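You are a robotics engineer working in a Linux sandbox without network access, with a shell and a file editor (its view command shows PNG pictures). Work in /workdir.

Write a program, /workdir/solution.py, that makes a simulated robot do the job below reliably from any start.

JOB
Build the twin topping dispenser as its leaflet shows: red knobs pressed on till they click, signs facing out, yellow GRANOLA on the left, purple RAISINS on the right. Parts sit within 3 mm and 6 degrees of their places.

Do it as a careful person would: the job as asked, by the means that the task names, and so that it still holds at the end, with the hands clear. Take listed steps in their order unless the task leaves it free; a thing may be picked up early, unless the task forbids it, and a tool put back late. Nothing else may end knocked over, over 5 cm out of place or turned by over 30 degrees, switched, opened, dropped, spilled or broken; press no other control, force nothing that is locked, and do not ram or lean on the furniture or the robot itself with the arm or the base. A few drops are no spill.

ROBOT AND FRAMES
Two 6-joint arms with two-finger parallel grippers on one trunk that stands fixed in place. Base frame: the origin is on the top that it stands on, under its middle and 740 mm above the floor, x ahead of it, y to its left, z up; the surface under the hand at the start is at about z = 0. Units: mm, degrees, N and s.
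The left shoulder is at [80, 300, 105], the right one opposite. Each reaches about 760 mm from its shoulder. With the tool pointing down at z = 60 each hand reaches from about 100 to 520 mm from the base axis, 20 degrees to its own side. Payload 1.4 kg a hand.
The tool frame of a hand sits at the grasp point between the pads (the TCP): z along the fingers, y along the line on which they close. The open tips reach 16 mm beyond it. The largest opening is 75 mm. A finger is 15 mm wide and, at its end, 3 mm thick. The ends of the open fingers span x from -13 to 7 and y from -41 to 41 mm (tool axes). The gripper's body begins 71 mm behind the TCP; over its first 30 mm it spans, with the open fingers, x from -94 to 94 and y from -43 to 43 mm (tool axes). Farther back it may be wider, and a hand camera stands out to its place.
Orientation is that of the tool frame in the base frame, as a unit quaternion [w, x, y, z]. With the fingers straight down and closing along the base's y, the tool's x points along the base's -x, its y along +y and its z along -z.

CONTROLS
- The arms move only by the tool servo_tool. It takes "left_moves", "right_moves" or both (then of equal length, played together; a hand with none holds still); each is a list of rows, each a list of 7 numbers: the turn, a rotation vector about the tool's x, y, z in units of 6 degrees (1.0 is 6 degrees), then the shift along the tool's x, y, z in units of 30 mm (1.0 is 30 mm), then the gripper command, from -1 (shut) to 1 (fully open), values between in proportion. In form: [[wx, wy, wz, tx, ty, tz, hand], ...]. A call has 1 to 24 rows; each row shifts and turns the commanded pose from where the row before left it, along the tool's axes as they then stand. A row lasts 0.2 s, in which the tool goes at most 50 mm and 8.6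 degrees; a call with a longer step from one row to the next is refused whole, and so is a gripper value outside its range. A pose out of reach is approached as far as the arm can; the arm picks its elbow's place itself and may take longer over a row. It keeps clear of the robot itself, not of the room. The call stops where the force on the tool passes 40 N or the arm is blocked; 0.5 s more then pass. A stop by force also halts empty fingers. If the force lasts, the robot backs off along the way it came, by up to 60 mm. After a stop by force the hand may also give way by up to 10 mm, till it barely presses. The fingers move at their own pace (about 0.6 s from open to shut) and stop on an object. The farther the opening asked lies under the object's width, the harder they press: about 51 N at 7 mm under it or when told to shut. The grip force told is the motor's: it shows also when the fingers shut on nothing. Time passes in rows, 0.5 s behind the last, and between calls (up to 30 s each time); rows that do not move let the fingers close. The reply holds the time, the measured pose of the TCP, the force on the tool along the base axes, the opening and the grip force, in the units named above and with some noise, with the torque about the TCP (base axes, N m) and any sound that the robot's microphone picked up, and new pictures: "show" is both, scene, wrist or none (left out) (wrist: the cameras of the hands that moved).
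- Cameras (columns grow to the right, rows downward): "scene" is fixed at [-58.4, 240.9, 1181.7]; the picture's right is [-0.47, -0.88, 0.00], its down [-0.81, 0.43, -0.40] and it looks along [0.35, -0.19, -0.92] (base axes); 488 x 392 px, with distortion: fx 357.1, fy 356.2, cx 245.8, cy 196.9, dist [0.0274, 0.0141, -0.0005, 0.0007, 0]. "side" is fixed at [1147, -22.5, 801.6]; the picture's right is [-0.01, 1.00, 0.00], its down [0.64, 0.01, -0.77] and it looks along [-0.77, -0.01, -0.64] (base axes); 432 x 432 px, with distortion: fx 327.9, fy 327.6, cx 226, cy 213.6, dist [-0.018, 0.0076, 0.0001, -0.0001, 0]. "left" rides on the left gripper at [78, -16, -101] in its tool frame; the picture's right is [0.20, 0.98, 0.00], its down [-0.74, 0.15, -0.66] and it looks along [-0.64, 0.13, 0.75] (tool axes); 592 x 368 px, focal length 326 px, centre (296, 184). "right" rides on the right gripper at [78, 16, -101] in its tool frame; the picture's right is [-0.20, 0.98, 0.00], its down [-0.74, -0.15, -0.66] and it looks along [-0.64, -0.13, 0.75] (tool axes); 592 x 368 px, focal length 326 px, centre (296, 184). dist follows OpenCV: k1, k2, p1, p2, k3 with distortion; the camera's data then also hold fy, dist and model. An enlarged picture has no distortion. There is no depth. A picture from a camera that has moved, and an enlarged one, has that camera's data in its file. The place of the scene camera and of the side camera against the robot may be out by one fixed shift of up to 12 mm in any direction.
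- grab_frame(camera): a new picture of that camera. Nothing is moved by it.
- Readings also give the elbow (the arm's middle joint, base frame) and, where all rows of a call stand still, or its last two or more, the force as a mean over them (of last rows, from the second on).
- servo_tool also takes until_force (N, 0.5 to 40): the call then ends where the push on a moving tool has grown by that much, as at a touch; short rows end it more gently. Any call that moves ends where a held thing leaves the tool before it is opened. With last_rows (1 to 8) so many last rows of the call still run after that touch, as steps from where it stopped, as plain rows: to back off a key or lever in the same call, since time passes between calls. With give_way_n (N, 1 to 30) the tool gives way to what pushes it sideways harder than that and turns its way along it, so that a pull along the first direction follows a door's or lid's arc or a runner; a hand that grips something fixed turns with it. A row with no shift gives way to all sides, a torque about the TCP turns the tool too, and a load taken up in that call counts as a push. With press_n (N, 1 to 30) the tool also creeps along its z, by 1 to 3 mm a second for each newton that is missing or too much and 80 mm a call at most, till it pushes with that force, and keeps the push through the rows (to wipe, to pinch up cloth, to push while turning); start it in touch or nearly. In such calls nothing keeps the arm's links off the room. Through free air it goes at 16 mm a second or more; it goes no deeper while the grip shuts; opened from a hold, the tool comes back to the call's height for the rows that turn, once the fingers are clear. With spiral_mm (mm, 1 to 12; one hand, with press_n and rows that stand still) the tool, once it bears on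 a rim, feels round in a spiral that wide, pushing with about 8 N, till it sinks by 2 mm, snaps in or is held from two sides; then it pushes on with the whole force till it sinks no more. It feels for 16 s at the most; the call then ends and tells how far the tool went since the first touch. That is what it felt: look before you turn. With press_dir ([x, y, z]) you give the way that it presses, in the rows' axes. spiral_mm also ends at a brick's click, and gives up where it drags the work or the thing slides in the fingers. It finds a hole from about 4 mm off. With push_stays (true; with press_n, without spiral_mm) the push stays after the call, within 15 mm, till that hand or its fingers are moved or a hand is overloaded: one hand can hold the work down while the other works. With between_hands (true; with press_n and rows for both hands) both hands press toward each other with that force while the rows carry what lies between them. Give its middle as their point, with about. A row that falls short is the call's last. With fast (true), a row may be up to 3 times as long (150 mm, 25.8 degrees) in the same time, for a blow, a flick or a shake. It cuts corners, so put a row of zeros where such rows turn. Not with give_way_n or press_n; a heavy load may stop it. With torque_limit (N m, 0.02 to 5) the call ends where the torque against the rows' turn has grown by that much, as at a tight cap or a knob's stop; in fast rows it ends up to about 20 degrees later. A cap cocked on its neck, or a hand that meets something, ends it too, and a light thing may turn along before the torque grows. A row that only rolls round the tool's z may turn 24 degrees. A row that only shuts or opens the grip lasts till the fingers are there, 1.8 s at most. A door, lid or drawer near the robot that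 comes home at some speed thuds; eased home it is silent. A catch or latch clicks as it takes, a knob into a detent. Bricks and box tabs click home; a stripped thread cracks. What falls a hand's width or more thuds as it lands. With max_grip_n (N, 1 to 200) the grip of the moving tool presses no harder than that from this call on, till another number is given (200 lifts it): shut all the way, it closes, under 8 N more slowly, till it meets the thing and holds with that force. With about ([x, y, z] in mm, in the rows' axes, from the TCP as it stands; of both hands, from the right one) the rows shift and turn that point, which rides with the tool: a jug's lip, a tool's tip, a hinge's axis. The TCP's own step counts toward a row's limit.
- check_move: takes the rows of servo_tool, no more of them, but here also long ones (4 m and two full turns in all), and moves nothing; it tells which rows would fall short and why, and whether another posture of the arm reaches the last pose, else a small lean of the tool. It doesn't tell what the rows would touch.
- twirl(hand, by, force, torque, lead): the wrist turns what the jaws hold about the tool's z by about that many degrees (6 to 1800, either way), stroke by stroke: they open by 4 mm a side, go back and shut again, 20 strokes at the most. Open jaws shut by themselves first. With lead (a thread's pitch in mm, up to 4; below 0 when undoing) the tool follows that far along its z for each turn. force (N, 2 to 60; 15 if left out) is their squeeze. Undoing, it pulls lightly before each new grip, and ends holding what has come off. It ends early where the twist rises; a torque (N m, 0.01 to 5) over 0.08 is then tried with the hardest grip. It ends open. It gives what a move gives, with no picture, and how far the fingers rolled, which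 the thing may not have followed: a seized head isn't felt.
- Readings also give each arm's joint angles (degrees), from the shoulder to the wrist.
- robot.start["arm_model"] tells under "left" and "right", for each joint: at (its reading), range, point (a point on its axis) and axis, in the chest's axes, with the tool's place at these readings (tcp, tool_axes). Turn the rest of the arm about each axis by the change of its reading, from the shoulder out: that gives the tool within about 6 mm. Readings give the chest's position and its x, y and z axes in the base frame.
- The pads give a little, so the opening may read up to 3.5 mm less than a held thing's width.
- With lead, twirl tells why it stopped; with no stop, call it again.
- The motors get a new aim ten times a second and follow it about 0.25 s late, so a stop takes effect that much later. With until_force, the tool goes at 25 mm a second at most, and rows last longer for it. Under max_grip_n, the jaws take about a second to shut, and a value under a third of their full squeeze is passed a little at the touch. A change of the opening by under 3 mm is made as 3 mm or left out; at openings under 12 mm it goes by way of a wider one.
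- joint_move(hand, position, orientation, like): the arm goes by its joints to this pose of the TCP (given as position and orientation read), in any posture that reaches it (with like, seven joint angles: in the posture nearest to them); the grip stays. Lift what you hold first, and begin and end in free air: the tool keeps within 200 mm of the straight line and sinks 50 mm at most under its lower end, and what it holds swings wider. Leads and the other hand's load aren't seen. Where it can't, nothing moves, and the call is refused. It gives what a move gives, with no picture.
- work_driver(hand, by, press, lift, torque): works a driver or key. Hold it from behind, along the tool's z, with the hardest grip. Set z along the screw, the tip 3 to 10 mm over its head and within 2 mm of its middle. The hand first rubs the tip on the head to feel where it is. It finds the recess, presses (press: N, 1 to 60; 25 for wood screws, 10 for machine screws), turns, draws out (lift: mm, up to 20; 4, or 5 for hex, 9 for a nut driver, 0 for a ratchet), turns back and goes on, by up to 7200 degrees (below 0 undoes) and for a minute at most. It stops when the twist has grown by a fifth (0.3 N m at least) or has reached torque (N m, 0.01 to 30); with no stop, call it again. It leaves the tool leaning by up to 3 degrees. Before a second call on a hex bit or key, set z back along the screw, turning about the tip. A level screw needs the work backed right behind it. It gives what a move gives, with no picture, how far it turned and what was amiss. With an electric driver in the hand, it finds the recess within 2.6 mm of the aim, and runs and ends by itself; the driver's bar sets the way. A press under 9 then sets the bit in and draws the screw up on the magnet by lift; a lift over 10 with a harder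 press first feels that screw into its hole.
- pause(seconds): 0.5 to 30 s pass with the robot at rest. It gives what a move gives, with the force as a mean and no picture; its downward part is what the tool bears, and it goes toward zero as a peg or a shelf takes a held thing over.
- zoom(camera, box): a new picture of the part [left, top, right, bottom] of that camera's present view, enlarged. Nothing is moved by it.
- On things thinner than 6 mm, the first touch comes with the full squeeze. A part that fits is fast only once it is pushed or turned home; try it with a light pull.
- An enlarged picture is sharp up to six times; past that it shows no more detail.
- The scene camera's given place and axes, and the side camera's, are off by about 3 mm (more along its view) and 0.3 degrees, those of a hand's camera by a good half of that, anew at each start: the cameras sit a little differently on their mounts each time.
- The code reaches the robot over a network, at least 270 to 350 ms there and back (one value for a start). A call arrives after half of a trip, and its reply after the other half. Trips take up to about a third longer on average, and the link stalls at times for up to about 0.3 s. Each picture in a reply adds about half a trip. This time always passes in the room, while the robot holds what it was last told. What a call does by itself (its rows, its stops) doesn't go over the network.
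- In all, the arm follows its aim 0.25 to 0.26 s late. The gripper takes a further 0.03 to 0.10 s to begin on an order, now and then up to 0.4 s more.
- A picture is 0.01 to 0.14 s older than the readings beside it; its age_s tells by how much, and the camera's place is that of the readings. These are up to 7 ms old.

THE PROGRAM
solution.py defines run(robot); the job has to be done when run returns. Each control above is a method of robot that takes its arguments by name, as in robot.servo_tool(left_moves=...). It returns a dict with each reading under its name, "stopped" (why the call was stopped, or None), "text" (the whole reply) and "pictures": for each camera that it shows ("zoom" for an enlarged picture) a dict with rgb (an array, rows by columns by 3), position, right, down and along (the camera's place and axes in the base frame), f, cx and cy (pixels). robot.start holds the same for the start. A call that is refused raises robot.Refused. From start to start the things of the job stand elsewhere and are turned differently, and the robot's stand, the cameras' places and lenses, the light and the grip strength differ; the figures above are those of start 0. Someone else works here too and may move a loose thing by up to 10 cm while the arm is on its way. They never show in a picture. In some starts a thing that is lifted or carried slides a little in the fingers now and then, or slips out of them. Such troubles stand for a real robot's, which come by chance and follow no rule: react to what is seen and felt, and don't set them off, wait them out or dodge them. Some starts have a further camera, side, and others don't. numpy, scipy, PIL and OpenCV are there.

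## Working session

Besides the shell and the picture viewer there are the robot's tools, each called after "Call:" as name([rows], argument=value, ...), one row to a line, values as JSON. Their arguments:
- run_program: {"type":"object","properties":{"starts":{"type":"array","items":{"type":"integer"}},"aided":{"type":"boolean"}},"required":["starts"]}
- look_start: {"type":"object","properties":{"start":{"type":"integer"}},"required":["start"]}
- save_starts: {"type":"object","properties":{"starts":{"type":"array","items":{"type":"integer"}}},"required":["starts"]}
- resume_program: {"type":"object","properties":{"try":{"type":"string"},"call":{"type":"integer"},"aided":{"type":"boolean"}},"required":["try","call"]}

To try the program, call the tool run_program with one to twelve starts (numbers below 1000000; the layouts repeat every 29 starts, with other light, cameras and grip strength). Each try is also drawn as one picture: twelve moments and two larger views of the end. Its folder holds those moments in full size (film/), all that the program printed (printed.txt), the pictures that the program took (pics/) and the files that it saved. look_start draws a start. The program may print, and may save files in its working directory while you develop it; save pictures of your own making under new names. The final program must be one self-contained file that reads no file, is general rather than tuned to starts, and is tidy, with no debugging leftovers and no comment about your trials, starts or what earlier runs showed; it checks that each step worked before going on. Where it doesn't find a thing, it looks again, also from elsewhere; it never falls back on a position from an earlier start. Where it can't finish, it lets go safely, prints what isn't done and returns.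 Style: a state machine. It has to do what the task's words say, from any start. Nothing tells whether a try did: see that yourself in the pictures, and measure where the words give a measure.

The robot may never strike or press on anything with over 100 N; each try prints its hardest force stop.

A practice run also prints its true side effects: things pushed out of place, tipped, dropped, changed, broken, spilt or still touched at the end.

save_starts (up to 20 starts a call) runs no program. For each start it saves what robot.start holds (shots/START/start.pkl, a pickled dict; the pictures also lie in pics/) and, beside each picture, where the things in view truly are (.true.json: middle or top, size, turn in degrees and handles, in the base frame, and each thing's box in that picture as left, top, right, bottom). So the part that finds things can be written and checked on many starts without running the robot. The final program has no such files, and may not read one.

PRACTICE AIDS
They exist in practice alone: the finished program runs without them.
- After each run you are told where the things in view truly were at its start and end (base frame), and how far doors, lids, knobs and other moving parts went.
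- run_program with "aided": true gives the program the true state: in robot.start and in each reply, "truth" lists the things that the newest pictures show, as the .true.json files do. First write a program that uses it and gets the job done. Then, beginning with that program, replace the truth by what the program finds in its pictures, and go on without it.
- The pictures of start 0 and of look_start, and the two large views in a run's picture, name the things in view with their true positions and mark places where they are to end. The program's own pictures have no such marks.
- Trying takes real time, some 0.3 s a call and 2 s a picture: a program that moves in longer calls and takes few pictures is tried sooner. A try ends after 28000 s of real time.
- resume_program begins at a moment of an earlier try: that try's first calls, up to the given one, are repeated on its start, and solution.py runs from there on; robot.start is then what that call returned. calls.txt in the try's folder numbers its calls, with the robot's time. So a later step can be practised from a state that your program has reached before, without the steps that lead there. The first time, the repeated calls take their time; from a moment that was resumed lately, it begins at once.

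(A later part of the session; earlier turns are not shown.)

```bash
cd /workdir; cat src/i_sight.py
```

```text
# ---------------------------------------------------------------- finding things and keeping track of them

TABLE_LOW, TABLE_HIGH = np.array([-60.0, -840.0]), np.array([760.0, 840.0])
ON_TABLE = (0.05, 0.05, 2.5, 2.0, 2.0, 0.05)
SHIFTED = (0.05, 0.05, 7, 7, 7, 0.05)
IN_HAND = (1.2, 2.0, 1.2, 1.0, 0.5, 1.0)
SLID = (1.5, 14, 1.5, 4, 0.5, 5)
SEATED = (0.7, 0.7, 1.5, 1.0, 1.0, 1.0)
ASKEW = (4, 4, 4, 2, 2, 6)
PINNED = (0.05, 0.05, 0.05, 0.3, 0.3, 0.3)
FOUND, PRESENT, BEARING, PROOF = 0.72, 0.17, 0.23, 0.4
CONVINCING = {"stand": 0.26, "pan": 0.26, "rack": 0.3, "hopper": 0.2, "leaflet": 0.2}


class Lost(Setback):
    def __init__(self, thing):
        super().__init__(f"the {thing.kind.name} isn't where it was")
        self.thing = thing


def table_points(step):
    """Points of the table that an arm can reach."""
    points = np.mgrid[TABLE_LOW[0]:TABLE_HIGH[0]:step, TABLE_LOW[1]:TABLE_HIGH[1]:step, 0:1].reshape(3, -1).T
    return points[np.hypot(points[:, 0] - 60, np.abs(points[:, 1]) - 300) < 730]


class Search:
    """Slides a shape's edges and colour over the table as one view shows it, block by block and level by level."""

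    LEVEL, BLOCK, RIM = 15.0, 420.0, 270.0

    def __init__(self, view, cell):
        self.view, self.cell, self.layers, self.maps = view, cell, {}, {}
        self.low = TABLE_LOW - self.RIM
        self.grid = np.moveaxis(np.mgrid[tuple(slice(a, b, cell) for a, b in zip(self.low, TABLE_HIGH + 2 * self.RIM))], 0, -1)

    def layer(self, level, channel):
        """Edges of one direction, or one tint, as they would lie at the height of a level."""
        if level not in self.maps:
            pixels, depth = self.view.project(np.dstack([self.grid, np.full(self.grid.shape[:2], level * self.LEVEL)]))
            pixels = np.where(depth[..., None] > 20, pixels, -9).clip(-9, 9999).round().astype(np.int16)
            blocked = cv2.remap(self.view.sight, pixels, None, cv2.INTER_NEAREST) < depth
            self.maps[level] = np.where(blocked[..., None], np.int16(-9), pixels)
        if (level, channel) not in self.layers:
            if isinstance(channel, str):
                colours = cv2.remap(cv2.blur(self.view.rgb, (3, 3)), self.maps[level], None, cv2.INTER_NEAREST)
                layer = 100 * self.view.likeness(colours, channel) * (self.maps[level][..., 0] >= 0)
            else:
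                image = self.view.edge_maps(3 if self.cell < 4 else 5)[channel]
                layer = cv2.remap(image.view(np.uint8), self.maps[level], None, cv2.INTER_NEAREST).view(np.int8)
            self.layers[level, channel] = layer.astype(np.int8)
        return self.layers[level, channel]

    def tally(self, points, channels, count):
        """The mean over the points of their layers, for each shift of them within a block."""
        eye = self.view.camera.pose[:3, 3]
        levels = np.round(points[:, 2] / self.LEVEL).astype(int)
        slid = eye + (points - eye) * ((eye[2] - levels * self.LEVEL) / (eye[2] - points[:, 2]))[:, None]
        cells = np.round((slid[:, :2] - self.low) / self.cell).astype(int) - count // 2
        total = np.zeros((count, count), np.int16)
        for (i, j), level, channel in zip(cells.clip(0, np.array(self.grid.shape[:2]) - count).tolist(), levels.tolist(), channels):
            total += self.layer(level, channel)[i:i + count, j:j + count]
        return total / np.float32(100 * len(points))

    def candidates(self, kind, rests):
        """Likely poses, the best first. The leaflet is taken to face the robot."""
        shape, view, found, large = kind.shape, self.view, [], kind.name == "leaflet"
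        size = min(self.BLOCK, 0.4 * view.camera.pose[2, 3])
        count = int(size / self.cell) + 2
        middles = np.unique((table_points(40)[view.shows(table_points(40)), :2] - TABLE_LOW) // size, axis=0)
        for (x, y), rest in itertools.product(TABLE_LOW + (middles + 0.5) * size, rests):
            period = kind.period(rest)
            yaws = np.linspace(0, period, int(np.radians(period) * shape.radius / (2.0 * self.cell)) + 1, endpoint=False)
            best, best_yaw = np.full((count, count), -1, np.float32), np.zeros((count, count))
            for yaw in yaws if period > 20 else [0]:
                node = Node(flat(x, y, yaw) @ rest, shape=shape)
                if large and node.pose[0, 1] < 0.5:
                    continue
                index = facing_edges(view, node, shape.radius * view.f / (9 * norm(view.camera.pose[:3, 3] - (x, y, 0))))
                eye = apply(inv(node.pose), view.camera.pose[:3, 3])
                index = index[~shape.hides(eye, shape.points[index] + 0.3 * shape.out[index])]
                if len(index) < 8:
                    continue
                points, _, normal, _ = edge_geometry(view, node, index[np.argsort(shape.rank[index])[:90]])
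                inside, around = (self.tally(p, [shape.tint] * len(p), count)
                                  for p in (apply(node.pose, shape.inner[:40 if large else 14]), view.surroundings(node)))
                variety = min(0.4 + 4 * np.linalg.eigvalsh(normal.T @ normal / len(normal))[0], 1)
                score = variety * self.tally(points, direction_bins(normal).tolist(), count) + 0.35 * (inside - around)
                best_yaw[score > best] = yaw
                best = np.maximum(best, score)
            peaks = (best == ndimage.maximum_filter(best, int(shape.radius / self.cell / 2) + 3)) & (best > 0.15)
            found += [(best[i, j], flat(x + (i - count // 2) * self.cell, y + (j - count // 2) * self.cell, best_yaw[i, j]) @ rest)
                      for i, j in np.argwhere(peaks)]
        return sorted(found, key=lambda pair: -pair[0])


class Sight:
    """Fits the things on the bench to what the cameras show."""

    def __init__(self, bench):
        self.bench, self.rig, self.belief = bench, bench.rig, bench.rig.belief
        self.views, self.overview, self.phantoms = [], None, []

    def hiders(self, but=None):
        return [t for t in self.bench.things if t is not but] + [f for arm in self.rig.arms.values() for f in arm.fingers]

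    def middles(self):
        return np.array([t.middle for t in self.bench.things])

    def missing(self):
        return [name for name, count in STOCK.items() if len(self.bench.all(name)) < count]

    def trial(self, views, kind, pose, spread, about, but=None):
        """Fit a thing of that kind near a pose, with the cameras as they are."""
        belief, node = Belief(), Node(pose, shape=kind.shape)
        belief.doubt(node, spread, about=about)
        fit = Fit(belief, views, [node], self.hiders(but))
        fit.align(views[0], [node])
        return node, fit.refine()

    def find(self, view):
        """Add what the view shows of the missing things. Those that were there before may have fallen over."""
        searches = {}
        for name in self.missing():
            kind = self.bench.kinds[name]
            if name == "rack":
                signs = [t for t in self.bench.things if t.kind.name in SIGNS and t.parent is None]
                poses = [(0.5, sign.pose @ shift(0, y, -4)) for sign in signs for y in (-26, 26)]
            else:
                cell = 6.0 if kind.shape.radius > 120 else 3.0
                fallen = kind.rests[1:] * any(t.kind is kind and t.handled for t in self.bench.lost)
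                poses = searches.setdefault(cell, Search(view, cell)).candidates(kind, [kind.delivered, *fallen])
            rated = [self.rate(view, kind, *pair) for pair in [p for p in poses[:80] if self.plausible(view, kind, p[1])][:8]]
            for worth, pose in sorted(rated, key=lambda pair: -pair[0]):
                if worth * self.disfavour(pose) > FOUND * kind.clarity ** 0.5 and name in self.missing() and self.plausible(view, kind, pose):
                    self.add(kind, pose)

    def disfavour(self, pose):
        """Less is expected of a spot for each find there that came to nothing."""
        return 0.8 ** sum(norm(pose[:2, 3] - spot) < 30 for spot in self.phantoms)

    def convinces(self, thing):
        least = CONVINCING.get(thing.kind.name, 0.42) * self.disfavour(thing.pose)
        return self.rate(self.views[0], thing.kind, 0, thing.pose, thing)[0] > least

    def reconsider(self, view, thing):
        """A thing that fell may lie on another side than it seemed from afar."""
        kind = thing.kind
        near = [pose for _, pose in Search(view, 3.0).candidates(kind, kind.rests) if norm(apply(pose, kind.shape.middle) - thing.middle) < 35]
        rated = [self.rate(view, kind, 0, pose, thing) for pose in (thing.pose, *near[:10])]
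        thing.lie_at(max(rated, key=lambda pair: pair[0] * (1.15 if pair[1][2, 2] > 0.9 else 1))[1])
        thing.fell = False
        self.unsettle(thing)

    def add(self, kind, pose):
        """Put a thing on the bench; a lost one of its kind comes back with all that rides on it."""
        lost = [t for t in self.bench.lost if t.kind is kind]
        thing = max(lost, key=lambda t: t.handled) if lost else Thing(kind, pose)
        if lost:
            self.bench.lost.remove(thing)
            thing.fell = thing.handled
            if kind.name in ("stand", *SIGNS):
                pose = min(pose, pose @ HALF_TURN, key=lambda T: apart(T, thing.pose)[1])
            if kind.name in SIGNS and pose[2, 2] < 0.9:
                pose = min(pose, pose @ hinged(kind.shape.middle, Y, 180), key=lambda T: apart(T, thing.pose)[0])
        thing.lie_at(pose)
        thing.proven = False
        self.bench.things.append(thing)
        self.unsettle(thing)

    def forget(self, thing):
        if thing in self.bench.things:
            self.bench.things.remove(thing)
            self.bench.lost.append(thing)
            if not thing.proven and not any(t.parent is thing for t in self.bench.things):
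                self.phantoms.append(thing.pose[:2, 3])
        thing.station = None

    def rate(self, view, kind, score, pose, but=None):
        """How well a thing of that kind can be made to fit near a pose, in edges and colour, and the pose that does."""
        rated, spread = [], max(3, kind.shape.radius / 25)
        for look in kind.looks:
            node, fit = self.trial([view], kind, pose @ look, (0.05, 0.05, 3, spread, spread, 0.05), shift(pose[:3, 3]), but)
            support = fit.support[node] * min(fit.seen[node] / max(20, 0.4 * kind.shape.radius), 1)
            tint = ramp(view.tint_of(node, self.hiders(but)), 0.1, 0.6 if kind.shape.tint in (*HUES, "paper") else 0.3)
            rated.append(((score + support) * (0.3 + 0.7 * tint), node.pose))
        return max(rated, key=lambda pair: pair[0])

    def plausible(self, view, kind, pose):
        """A part is within reach and has table around it, and nothing lies within another thing."""
        if kind.holds and np.hypot(pose[0, 3] - 60, abs(pose[1, 3]) - 300) > 700:
            return False
        if kind.holds and view.share(view.surroundings(Node(pose, shape=kind.shape)), "grey", []) < 0.35:
            return False
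        balls, middle = carry(pose, skin_balls(kind.shape)), apply(pose, kind.shape.middle)
        others = [t for t in self.bench.things if not {kind.name, t.kind.name} <= {"rack", *SIGNS} and t.parent not in self.bench.lost]
        inside = [np.all(np.abs(apply(inv(t.pose), middle) - t.shape.middle) < (t.shape.upper - t.shape.lower) / 2)
                  for t in others if t.kind.name not in ("stand", "pan")]
        return not any(inside) and thing_gaps(balls, others).min() > -0.5 and ball_gaps(balls, self.rig.blockers(None)).min() > -25

    def fit(self, views):
        fit = Fit(self.belief, views, self.bench.things, self.hiders())
        for view in views:
            fit.align(view, self.bench.things)
        return fit.refine((10, 5, 3))

    def audit(self, views, thing):
        """Add the views' evidence for each way round that a loose thing might be to what earlier ones gave,
        and turn it if another way leads."""
        looks = thing.looks
        if len(looks) == 1 or thing.station is not None or any(t.parent is thing for t in self.bench.things):
            return
        spread = PINNED if thing.kind.holds else ON_TABLE
        trials = [self.trial(views, thing.kind, thing.pose @ look, spread, shift(thing.middle), thing) for look in looks]
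        votes = thing.votes + np.array([fit.evidence(node) for node, fit in trials])
        best = votes.argmax() if votes.max() > votes[0] + 6 else 0
        thing.votes, thing.looks = np.roll(votes, -best), list(inv(looks[best]) @ np.roll(looks, -best, 0))
        if best:
            thing.pose, thing.tumbled = trials[best][0].pose, thing.tumbled or looks[best][2, 2] < 0
            self.unsettle(thing)

    def lettering(self, camera, sign):
        """Which face of a sign a camera has before it (-1 front, 1 back), and how many times streakier than its plain
        top its middle is. That is None if the face doesn't show well."""
        line = unit(apply(inv(sign.pose), self.rig.cameras[camera].pose[:3, 3]) - sign.shape.middle)
        face = np.sign(line[1])
        points = apply(sign.pose, np.array([(x, 2.2 * face, z) for z in range(14, 32) for x in np.arange(-18, 18, 0.25)]))
        view = self.rig.view(camera, apply(sign.pose, 1.5 * sign.shape.hull - 0.5 * sign.shape.middle))
        if view is None or abs(line[1]) < 0.4 or view.shows(points).mean() < 0.9 \
                or obscured(view.camera.pose[:3, 3], points[::6], self.hiders(sign)).mean() > 0.1:
            return face, None
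        pixels = np.float32(view.project(points)[0]).reshape(18, -1, 2)
        rows = cv2.remap(view.levels(), pixels, None, cv2.INTER_LINEAR, borderMode=cv2.BORDER_REPLICATE).mean(2)
        streaks = (ndimage.gaussian_filter1d(rows, 1.5) - ndimage.gaussian_filter1d(rows, 7)).std(1)
        return face, np.sort(streaks[:8])[-3] / (np.median(streaks[11:]) + 0.5)

    def doubts(self, thing):
        """The frame in which a thing may have moved, by how much it usually has, and by how much at worst."""
        if thing.parent is None:
            return shift(thing.pose[:3, 3]), ON_TABLE, SHIFTED
        if thing.carried:
            return thing.parent.pose @ shift(PAD), IN_HAND, SLID
        return shift(thing.middle), SEATED, ASKEW

    def unsettle(self, thing):
        about, usual, _ = self.doubts(thing)
        self.belief.doubt(thing, usual, about=about)

    def follow_stand(self, fit):
        """A push may have slid the stand. Gives the fit, or a new one with the stand where it is found nearby."""
        for stand in self.bench.all("stand"):
            if fit.lacks(stand, 60, 0.33):
                fit.undo()
                trials = [self.trial(fit.views[k:] + fit.views[:k], stand.kind, stand.pose, SHIFTED, shift(stand.pose[:3, 3]), stand)
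                          for k in range(len(fit.views))]
                node, trial = max(trials, key=lambda pair: pair[1].support[pair[0]])
                if trial.support[node] > fit.support[stand] + 0.12:
                    stand.pose = node.pose
                    self.unsettle(stand)
                return self.fit(fit.views)
        return fit

    def study(self, views, suspect=None):
        """Fit all things to the views. Gives the fit and, if the suspect rather seems to have been shifted, the
        change that this takes."""
        fit, change = self.follow_stand(self.fit(views)), None
        if suspect is not None:
            about, _, worst = self.doubts(suspect)
            floor, best = -np.inf, 1.1 * fit.evidence(suspect) + 1.5
            guesses = [suspect.pose @ misfit for misfit in suspect.kind.misfits[:None if isinstance(suspect.parent, Thing) else 1]]
            if suspect.station is not None:
                seat = suspect.kind.twin(self.bench.seat(suspect.kind, suspect.station), suspect.pose)
                floor, guesses = seat[2, 3] - 2, guesses + [seat]
            for guess in guesses:
                node, trial = self.trial(views, suspect.kind, guess, worst, about, suspect)
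                if trial.evidence(node) > best and node.pose[2, 3] > floor:
                    way, angle = apart(node.pose, suspect.pose)
                    best, change = trial.evidence(node), inv(suspect.pose) @ node.pose if way > 1.5 or angle > 2 else None
        return fit, change

    def look(self, thing, arm, afar=False):
        """Look at a thing with an arm's camera and, if wanted or needed, with the others that see it."""
        for each in self.bench.things:
            about, usual, _ = self.doubts(each)
            self.belief.doubt(each, np.multiply(usual, 0.2 if usual is IN_HAND else 0.04), 1.0, about)
        views = self.views = [self.rig.view(arm.name)]
        if not afar:
            fit, change = self.study(views, thing)
            if change is None and fit.evidence(thing) > 7:
                return self.conclude(fit, thing)
            fit.undo()
        points = apply(thing.pose, thing.shape.skin)
        frame = np.vstack([points, thing.middle + 48 * np.vstack([np.eye(3), -np.eye(3)])])
        shares = {c: self.rig.sees(c, points) for c in self.rig.cameras if c != arm.name}
        views += filter(None, [self.rig.view(c, frame) for c in sorted(shares, key=lambda c: -shares[c])[:2] if shares[c] > 0.3])
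        fit, change = self.study(views, thing)
        if change is not None:
            fit.undo()
            thing.local = thing.local @ change
            self.unsettle(thing)
            fit = self.fit(views)
        if thing.carried and len(views) > 1 and self.cross_check(views[1:], thing):
            fit = self.fit(views)
        return self.conclude(fit, thing)

    def cross_check(self, views, load):
        """One edge of a thin part is easily taken for the next, and its own hand's camera hardly tells how far off
        the work is. Shift the hand if the views from the side ask for that, and tell whether they did."""
        (here, tied), (there, free) = (self.trial(views, load.kind, load.pose, spread, shift(load.middle), load)
                                       for spread in (PINNED, np.multiply(PINNED, 10)))
        if free.evidence(there) < 1.15 * tied.evidence(here) + 3:
            return False
        hand = load.parent
        hand.pose = moved(hand.pose, apply(there.pose, load.shape.middle) - load.middle)
        self.belief.doubt(hand, WOBBLE, 1.0)
        self.unsettle(load)
        return True

    def conclude(self, fit, thing):
        """The thing and the stand have to be there. Other things that don't show where they should are to be proven anew."""
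        for each, least in ((thing, 15), *((stand, 60) for stand in self.bench.all("stand"))):
            if fit.lacks(each, least, PRESENT * each.kind.clarity):
                fit.undo()
                raise Lost(each)
        for each in fit.things:
            bears = each.station is not None and each.kind.name in BASES
            floor = BEARING if bears else PRESENT * (each.parent is None and each.kind.clarity == 1)
            each.proven &= each is thing or not fit.lacks(each, 60 + 140 * bears, floor)
        self.accept(fit)
        self.audit(fit.views, thing)
        return fit

    def accept(self, fit):
        """Take a fit to close views for good. It proves the things that it shows clearly."""
        fit.accept()
        for thing in fit.things:
            thing.proven |= fit.seen[thing] > 25 and fit.support[thing] > PROOF * thing.kind.clarity and not thing.fell

    def chart(self):
        self.bench.chart.update(self.overview, self.bench.things)
```

```bash
cd /workdir; cat src/d_vision.py
```

```text
# ---------------------------------------------------------------- poses and how well they are known


class Node:
    """A frame that rides on a parent. The basis spans the ways in which its pose may be wrong."""

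    def __init__(self, local, parent=None, shape=None, basis=np.eye(6)):
        self.local, self.parent, self.shape, self.basis = local.copy(), parent, shape, basis

    @property
    def pose(self):
        return self.local if self.parent is None else self.parent.pose @ self.local

    @pose.setter
    def pose(self, T):
        self.local = T.copy() if self.parent is None else inv(self.parent.pose) @ T

    def chain(self):
        return [self] if self.parent is None else self.parent.chain() + [self]


class Belief:
    """The joint covariance of all nodes whose pose is in doubt."""

    def __init__(self):
        self.slots, self.covariance = {}, np.zeros((0, 0))

    def doubt(self, node, spread, keep=0.0, about=None):
        """Keep a share of the node's doubt and add more, given in its own frame or in the frame about."""
        added = np.diag(np.square(spread))
        if about is not None:
            T = inv(node.pose) @ about
            change = np.kron(np.eye(2), T[:3, :3])
            change[3:, :3] = cross(T[:3, 3], np.radians(T[:3, :3].T)).T
            added = change @ added @ change.T
        if node not in self.slots:
            self.slots[node] = len(self.covariance) + np.arange(len(added))
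            self.covariance = np.pad(self.covariance, (0, len(added)))
        own = self.slots[node]
        self.covariance[own] *= keep
        self.covariance[:, own] *= keep
        self.covariance[np.ix_(own, own)] += added


# ---------------------------------------------------------------- pictures

HUES = {"green": (118, 22), "yellow": (78, 12), "orange": (52, 13), "red": (27, 13), "purple": (-58, 25)}
SHADES = {"dark": (0.95, 0.7), "white": (0.9, 1.2), "paper": (1.15, 1.4)}
COMPASS = turns(Z, 14)[:, :3, 0]
TABLE_CORE = np.mgrid[60:540:12, -540:540:12, 0:1].reshape(3, -1).T


def camera_pose(picture):
    return axes_pose(picture["position"], picture["right"], picture["down"], picture["along"])


def ramp(x, low, high):
    return np.clip((x - low) / (high - low), 0, 1)


class View:
    """An undistorted picture, the node of its camera, and balls (x, y, z, r) that block its sight."""

    def __init__(self, picture, camera, balls=np.zeros((0, 4))):
        self.f, self.centre = picture["f"], np.array([picture["cx"], picture["cy"]]) - 0.5
        self.rgb, self.camera, self.cache = np.ascontiguousarray(picture["rgb"]), camera, {}
        self.size = np.array(self.rgb.shape[1::-1])
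        self.sight = np.full(self.rgb.shape[:2], 9999, np.uint16)
        pixels, depth = self.project(balls[:, :3])
        for k in np.argsort(-depth):
            if depth[k] > 1.5 * balls[k, 3] and np.abs(pixels[k]).max() < 1e4:
                radius = int(1.1 * self.f * balls[k, 3] / depth[k]) + 2
                cv2.circle(self.sight, tuple(pixels[k].astype(int).tolist()), radius, int(depth[k]), -1)
        u, v = self.project(TABLE_CORE[self.shows(TABLE_CORE)])[0].astype(int).T
        self.grey = np.percentile(self.rgb[v, u] if len(u) > 50 else self.rgb[::5, ::5].reshape(-1, 3), 60, axis=0) + 1

    def project(self, points):
        c = apply(inv(self.camera.pose), points)
        return self.centre + self.f * c[..., :2] / np.maximum(c[..., 2:], 1.0), c[..., 2]

    def shows(self, points):
        """Which points lie in the picture and clear of the balls."""
        pixels, depth = self.project(points)
        inside = np.all((pixels > 3) & (pixels < self.size - 4), axis=-1) & (depth > 15)
        u, v = np.where(inside[..., None], pixels, 0).astype(int).T
        return inside & (depth < self.sight[v, u])

    def levels(self):
        """The picture in units in which equal contrasts are about equally large."""
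        if "levels" not in self.cache:
            self.cache["levels"] = cv2.GaussianBlur(100 * np.log(self.rgb.astype(np.float32) + 40), (0, 0), 0.6)
        return self.cache["levels"]

    def grain(self):
        """The slope across an edge that noise alone makes."""
        if "grain" not in self.cache:
            strips = cv2.blur(self.levels(), (1, 7))[::7]
            slope = np.sqrt(((strips[:, 2:] - strips[:, :-2]) ** 2).mean(2)) / 2
            self.cache["grain"] = max(float(np.percentile(slope, 35)), 0.1)
        return self.cache["grain"]

    def edge_maps(self, blur):
        """For eight edge directions, how clearly such an edge lies at each pixel, in hundredths."""
        if blur not in self.cache:
            a = b = 0
            for channel in cv2.split(self.levels()):
                channel = cv2.GaussianBlur(channel, (0, 0), 0.9)
                gx, gy = cv2.Sobel(channel, -1, 1, 0, scale=0.072), cv2.Sobel(channel, -1, 0, 1, scale=0.072)
                a, b = a + gx * gx - gy * gy, b + 2 * gx * gy
            strength = np.hypot(a, b) + 1e-6
            noise = max(float(np.median(strength[::4, ::4])), 0.01)
            level = 100 * strength / (strength + 14 * noise + 0.5 * cv2.blur(strength, (7, 7)))
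            maps = np.zeros((8,) + level.shape, np.int8)
            for k, (c, s) in enumerate(turns(Z, 8)[:, :2, 0].tolist()):
                m = cv2.dilate(level * (np.maximum(a * c + b * s, 0) / strength) ** 2, np.ones((blur, blur), np.uint8))
                m = cv2.GaussianBlur(m, (0, 0), 0.5 * blur)
                maps[k] = m - 0.6 * cv2.blur(m, (10 * blur + 1, 10 * blur + 1))
            self.cache[blur] = maps
        return self.cache[blur]

    def likeness(self, colours, tint):
        """How much colours look like a tint, from 0 to 1, beside the grey of the table."""
        r, g, b = np.moveaxis(colours.astype(np.float32) / self.grey.astype(np.float32), -1, 0)
        u, v = (r - g) / (r + g + b + 0.25), (0.5 * (r + g) - b) / (r + g + b + 0.25)
        chroma, bright = np.hypot(u, v), (r + g + b) / 3
        if tint in HUES:
            hue, width = HUES[tint]
            return ramp(chroma, 0.04, 0.11) * np.exp(-0.5 * (wrap(np.degrees(np.arctan2(v, u)) - hue) / width) ** 2)
        if tint == "grey":
            return ramp(chroma, 0.07, 0.035)
        if tint == "clear":
            return ramp(-u - v, 0, 0.04) * ramp(bright, 0.5, 0.75) * ramp(chroma, 0.16, 0.1)
        return ramp(chroma, 0.12, 0.06) * ramp(bright, *SHADES[tint])

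    def tint_of(self, node, others):
        """How much the node's place in the picture has the node's colour."""
        return self.share(apply(node.pose, node.shape.inner), node.shape.tint, others)

    def share(self, points, tint, hiders):
        u, v = self.project(points[unhidden(self, points, hiders)])[0].round().astype(int).T
        return float(self.likeness(self.rgb[v, u], tint).sum() / max(len(u), 4))

    def surroundings(self, node):
        """Points of the table that are seen just outside a thing's outline."""
        eye, points = self.camera.pose[:3, 3], apply(node.pose, node.shape.hull)
        shadow = eye + (points - eye) * (eye[2] / np.maximum(eye[2] - points[:, 2:], 10))
        return shadow[np.argmax(COMPASS @ shadow.T, axis=1)] + 9 * COMPASS


def unhidden(view, points, nodes):
    """Indices of the points that the view shows and that none of the nodes hides."""
    index, eye = np.flatnonzero(view.shows(points)), view.camera.pose[:3, 3]
    for node in nodes:
        if len(index):
            U = inv(node.pose)
            index = index[~node.shape.hides(apply(U, eye), apply(U, points[index]))]
    return index


def shadowed(eye, points, balls):
    """Which points have one of the balls between them and the eye."""
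    rays = points - eye
    ahead = np.clip((balls[:, :3] - eye) @ rays.T / (rays ** 2).sum(1), 0, 1)
    return (np.linalg.norm(eye + ahead[..., None] * rays - balls[:, None, :3], axis=2) < balls[:, 3:]).any(0)


def obscured(eye, points, nodes):
    """Which points the nodes hide from an eye or let show only dimly."""
    found = np.zeros(len(points), bool)
    for node in nodes:
        if shadowed(eye, points[~found], np.r_[apply(node.pose, node.shape.middle), node.shape.radius][None]).any():
            local = [apply(inv(node.pose), p) for p in (eye, points[~found])]
            found[~found] = node.shape.hides(*local) | node.shape.veils(*local)
    return found


def facing_edges(view, node, gap):
    """Indices of the node's edge points that face the view, about gap pixels apart."""
    shape = node.shape
    rays = shape.points - apply(inv(node.pose), view.camera.pose[:3, 3])
    distance = np.linalg.norm(rays, axis=1)
    index = np.flatnonzero(shape.rank < EDGE_STEP * view.f / (distance * gap))
    rays = rays[index] / distance[index, None]
    face1, face2 = (rays * shape.n1[index]).sum(1), (rays * shape.n2[index]).sum(1)
    crease = (np.minimum(face1, face2) < 0) | shape.clear[index] | shape.hollow[index]
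    across = np.linalg.norm(cross(rays, shape.run[index]), axis=1)
    dense = shape.rank[index] < EDGE_STEP * view.f * across / (distance[index] * gap)
    return index[np.where(shape.smooth[index], face1 * face2 < 0, crease) & dense & (across > 0.35)]


def visible_edges(view, node, others, gap):
    index = facing_edges(view, node, gap)
    points = apply(node.pose, node.shape.points[index] + 0.3 * node.shape.out[index])
    return index[unhidden(view, points, [node] + [o for o in others if o is not node])]


def edge_geometry(view, node, index):
    """World points, their pixels, the edges' normals in the picture and the pixels' rate per mm."""
    T, C = node.pose, view.camera.pose
    points = apply(T, node.shape.points[index])
    c = (points - C[:3, 3]) @ C[:3, :3]
    c[:, 2] = np.maximum(c[:, 2], 1.0)
    ray = c[:, :2] / c[:, 2:]
    run = node.shape.run[index] @ T[:3, :3].T @ C[:3, :3]
    tangent = unit(run[:, :2] - ray * run[:, 2:])
    normal = np.c_[-tangent[:, 1], tangent[:, 0]]
    rate = np.c_[normal, -(normal * ray).sum(1)] * (view.f / c[:, 2:])
    return points, view.centre + view.f * ray, normal, rate @ C[:3, :3].T


def direction_bins(normal):
    return np.round(np.arctan2(normal[:, 1], normal[:, 0]) * 8 / np.pi).astype(int) % 8


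def edge_peaks(view, pixels, normal, reach):
    """The three clearest edges across each model edge: their offsets and how sure they are."""
    steps = np.arange(-reach - 2, reach + 3, dtype=np.float32)
    taps = np.array([-3, -1.5, 0, 1.5, 3], np.float32)
    n = normal.astype(np.float32)[:, None, None, :]
    grid = pixels.astype(np.float32)[:, None, None, :] + n * steps[:, None, None] \
        + n[..., ::-1] * np.float32([1, -1]) * taps[:, None]
    image = cv2.remap(view.levels(), grid.reshape(len(pixels), -1, 2), None, cv2.INTER_LINEAR,
                      borderMode=cv2.BORDER_REPLICATE)
    profile = image.reshape(len(pixels), len(steps), len(taps), 3).mean(2)
    slope = np.sqrt(((profile[:, 2:] - profile[:, :-2]) ** 2).mean(2)) / 2
    before, here, after = slope[:, :-2], slope[:, 1:-1], slope[:, 2:]
    height = np.where((here > before) & (here >= after), here, 0)
    best = np.argsort(-height, axis=1)[:, :3]
    before, here, after, height = (np.take_along_axis(a, best, 1) for a in (before, here, after, height))
    offset = steps[2:-2][best] + np.clip(0.5 * (after - before) / np.maximum(2 * here - before - after, 1e-6), -1, 1)
    sure = height ** 2 / (height ** 2 + (4.5 * view.grain()) ** 2 + (0.25 * height[:, :1]) ** 2)
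    return offset, sure ** 2


# ---------------------------------------------------------------- fitting shapes to pictures


class Fit:
    """Moves all doubtful nodes within their doubt till the things' edges meet those in the views."""

    def __init__(self, belief, views, things, hiders):
        self.belief, self.views, self.things, self.hiders = belief, views, things, hiders
        chains = [n for end in things + [v.camera for v in views] for n in end.chain()]
        self.free = [n for n in dict.fromkeys(chains) if n in belief.slots]
        self.slots = np.concatenate([belief.slots[n] for n in self.free])
        ends = np.cumsum([n.basis.shape[1] for n in self.free])
        self.columns = {n: slice(end - n.basis.shape[1], end) for n, end in zip(self.free, ends)}
        self.origin = [n.local for n in self.free]
        self.covariance = belief.covariance[np.ix_(self.slots, self.slots)]
        self.prior = self.hessian = np.linalg.inv(self.covariance)
        self.error, self.rough = np.zeros(len(self.slots)), self.covariance
        self.support, self.seen, self.pairs, self.met = {}, {}, [], np.zeros(0)

    def move_to(self, error):
        self.error = error
        for node, origin in zip(self.free, self.origin):
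            node.local = origin @ untwist(node.basis @ error[self.columns[node]])

    def jacobian(self, view, node, points, rate):
        motion = np.zeros((6, len(self.slots)))
        for sign, end in ((1, node), (-1, view.camera)):
            T = np.eye(4)
            for link in end.chain():
                T = T @ link.local
                if link in self.columns:
                    spin, slide = np.radians(T[:3, :3] @ link.basis[:3]), T[:3, :3] @ link.basis[3:]
                    motion[:, self.columns[link]] += sign * np.vstack([spin, slide + cross(T[:3, 3], spin.T).T])
        return np.hstack([cross(points, rate), rate]) @ motion

    def template(self, view, pairs):
        parts = [edge_geometry(view, node, index) for node, index in pairs]
        rows = [self.jacobian(view, node, part[0], part[3]) for (node, _), part in zip(pairs, parts)]
        return np.concatenate([p[1] for p in parts]), np.concatenate([p[2] for p in parts]), np.concatenate(rows)

    def align(self, view, things):
        """Find the things roughly, by sliding their edges over the view in likely attitudes."""
        pairs = [(t, visible_edges(view, t, self.hiders, 8)) for t in things]
        total = sum(len(index) for _, index in pairs)
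        if total < 12:
            return
        pairs = [(t, index[::1 + total // 130]) for t, index in pairs]
        pixels, normal, J = self.template(view, pairs)
        sliding = np.linalg.solve(normal.T @ normal + 0.01 * np.eye(2), normal.T @ J)
        bending = J - normal @ sliding
        slide_spread = sliding @ self.rough @ sliding.T + 4 * np.eye(2)
        gain = self.rough @ sliding.T @ np.linalg.inv(slide_spread)
        root = np.linalg.cholesky(self.rough - gain @ sliding @ self.rough + 1e-9 * np.eye(len(J.T)))
        _, sizes, modes = np.linalg.svd(bending @ root / np.sqrt(len(J)), full_matrices=False)
        reach = int(min(3 * np.sqrt(np.linalg.eigvalsh(slide_spread)[-1]), 120))
        if reach < 9 and sizes[0] < 2:
            return
        counts = np.minimum((sizes[:3] / 1.6).astype(int), (4, 2, 1))
        steps = np.arange(-reach, reach + 1, 2)
        shifts = np.stack(np.meshgrid(steps, steps), -1)
        unlikely = 0.004 * (shifts @ np.linalg.inv(slide_spread) * shifts).sum(-1)
        maps = np.pad(view.edge_maps(3), ((0, 0), (reach, reach), (reach, reach)))
        start, best = self.error, (-np.inf, self.error)
        for amounts in itertools.product(*(np.arange(-c, c + 1) * 2.4 / (c + 0.5) for c in counts)):
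            error = start + root @ modes[:3].T @ amounts
            self.move_to(error)
            pixels = np.concatenate([view.project(apply(t.pose, t.shape.points[index]))[0] for t, index in pairs])
            pixels = np.clip(pixels.round().astype(int), 0, view.size - 1)
            score = np.zeros(unlikely.shape, np.int16)
            for (u, v), k in zip(pixels.tolist(), direction_bins(normal).tolist()):
                score += maps[k, v:v + 2 * reach + 1:2, u:u + 2 * reach + 1:2]
            score = score / (100 * len(pixels)) - unlikely - 0.004 * np.square(amounts).sum()
            if score.max() > best[0]:
                best = score.max(), error + gain @ shifts.reshape(-1, 2)[score.argmax()]
        self.move_to(best[1])
        self.rough = np.linalg.inv(np.linalg.inv(self.rough) + J.T @ J / len(J))

    def refine(self, reaches=(8, 4, 3)):
        """Sets, for each thing, how many of its edge points are seen and what share of them is met."""
        pairs, met = [], np.zeros(0)
        for stage, reach in enumerate(reaches):
            if stage == 0 or reaches[stage - 1] > 4:
                pairs = [(v, t, visible_edges(v, t, self.hiders, 7)) for v in self.views for t in self.things]
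                pairs = [pair for pair in pairs if len(pair[2]) > 2]
            if not pairs:
                break
            parts = []
            for view, thing, index in pairs:
                points, pixels, normal, rate = edge_geometry(view, thing, index)
                slack = np.hypot(0.45, 0.12 * np.linalg.norm(rate, axis=1))
                crowd = np.full(len(index), 1 / (2 + len(index) / 40))
                parts.append((self.jacobian(view, thing, points, rate), *edge_peaks(view, pixels, normal, reach),
                              slack, crowd))
            J, offset, sure, slack, crowd = (np.concatenate(c) for c in zip(*parts))
            step = np.zeros(len(self.error))
            for width in np.geomspace(0.5 * reach, 0.12 * reach, 6):
                spread = np.hypot(width, slack)
                like = sure * np.exp(-0.5 * ((offset - (J @ step)[:, None]) / spread[:, None]) ** 2)
                share = like / (0.12 + like.sum(1, keepdims=True))
                weight = share.sum(1) * crowd / spread ** 2
                aim = (share * offset).sum(1) / np.maximum(share.sum(1), 1e-9)
                self.hessian = self.prior + J.T @ (J * weight[:, None])
                step = np.linalg.solve(self.hessian, J.T @ (weight * aim) - self.prior @ self.error)
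            self.move_to(self.error + step)
            met = (sure * np.exp(-0.5 * ((offset - (J @ step)[:, None]) / (slack[:, None] + 0.35)) ** 2)).max(1)
        self.pairs, self.met = pairs, met
        owners = np.array([self.things.index(t) for _, t, index in pairs for _ in index], int)
        for k, thing in enumerate(self.things):
            self.seen[thing] = int((owners == k).sum())
            self.support[thing] = float(met[owners == k].sum() / max(self.seen[thing], 1)) if pairs else 0.0
        return self

    def evidence(self, thing):
        """How many more of the thing's edge points are met than would be by chance."""
        return self.seen[thing] * (self.support[thing] - 0.22)

    def lacks(self, thing, count, share):
        """Whether more than count of a thing's edge points lie in plain sight, and less than a share of them is met."""
        if self.seen[thing] <= count or self.support[thing] >= share:
            return False
        clear = [node for node in self.hiders if node.shape.panes and node is not thing]
        plain = np.concatenate([~obscured(view.camera.pose[:3, 3], apply(t.pose, t.shape.points[index]), clear) & (t is thing)
                                for view, t, index in self.pairs])
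        return plain.sum() > count and self.met[plain].mean() < share

    def undo(self):
        self.move_to(np.zeros(len(self.error)))

    def accept(self):
        """Hand what was learnt on to all other nodes in the belief."""
        belief = self.belief
        gain = belief.covariance[:, self.slots] @ self.prior
        change = gain @ self.error
        covariance = belief.covariance - gain @ (self.covariance - np.linalg.inv(self.hessian)) @ gain.T
        belief.covariance = (covariance + covariance.T) / 2
        for node, slots in belief.slots.items():
            if node not in self.columns:
                node.local = node.local @ untwist(node.basis @ change[slots])
```

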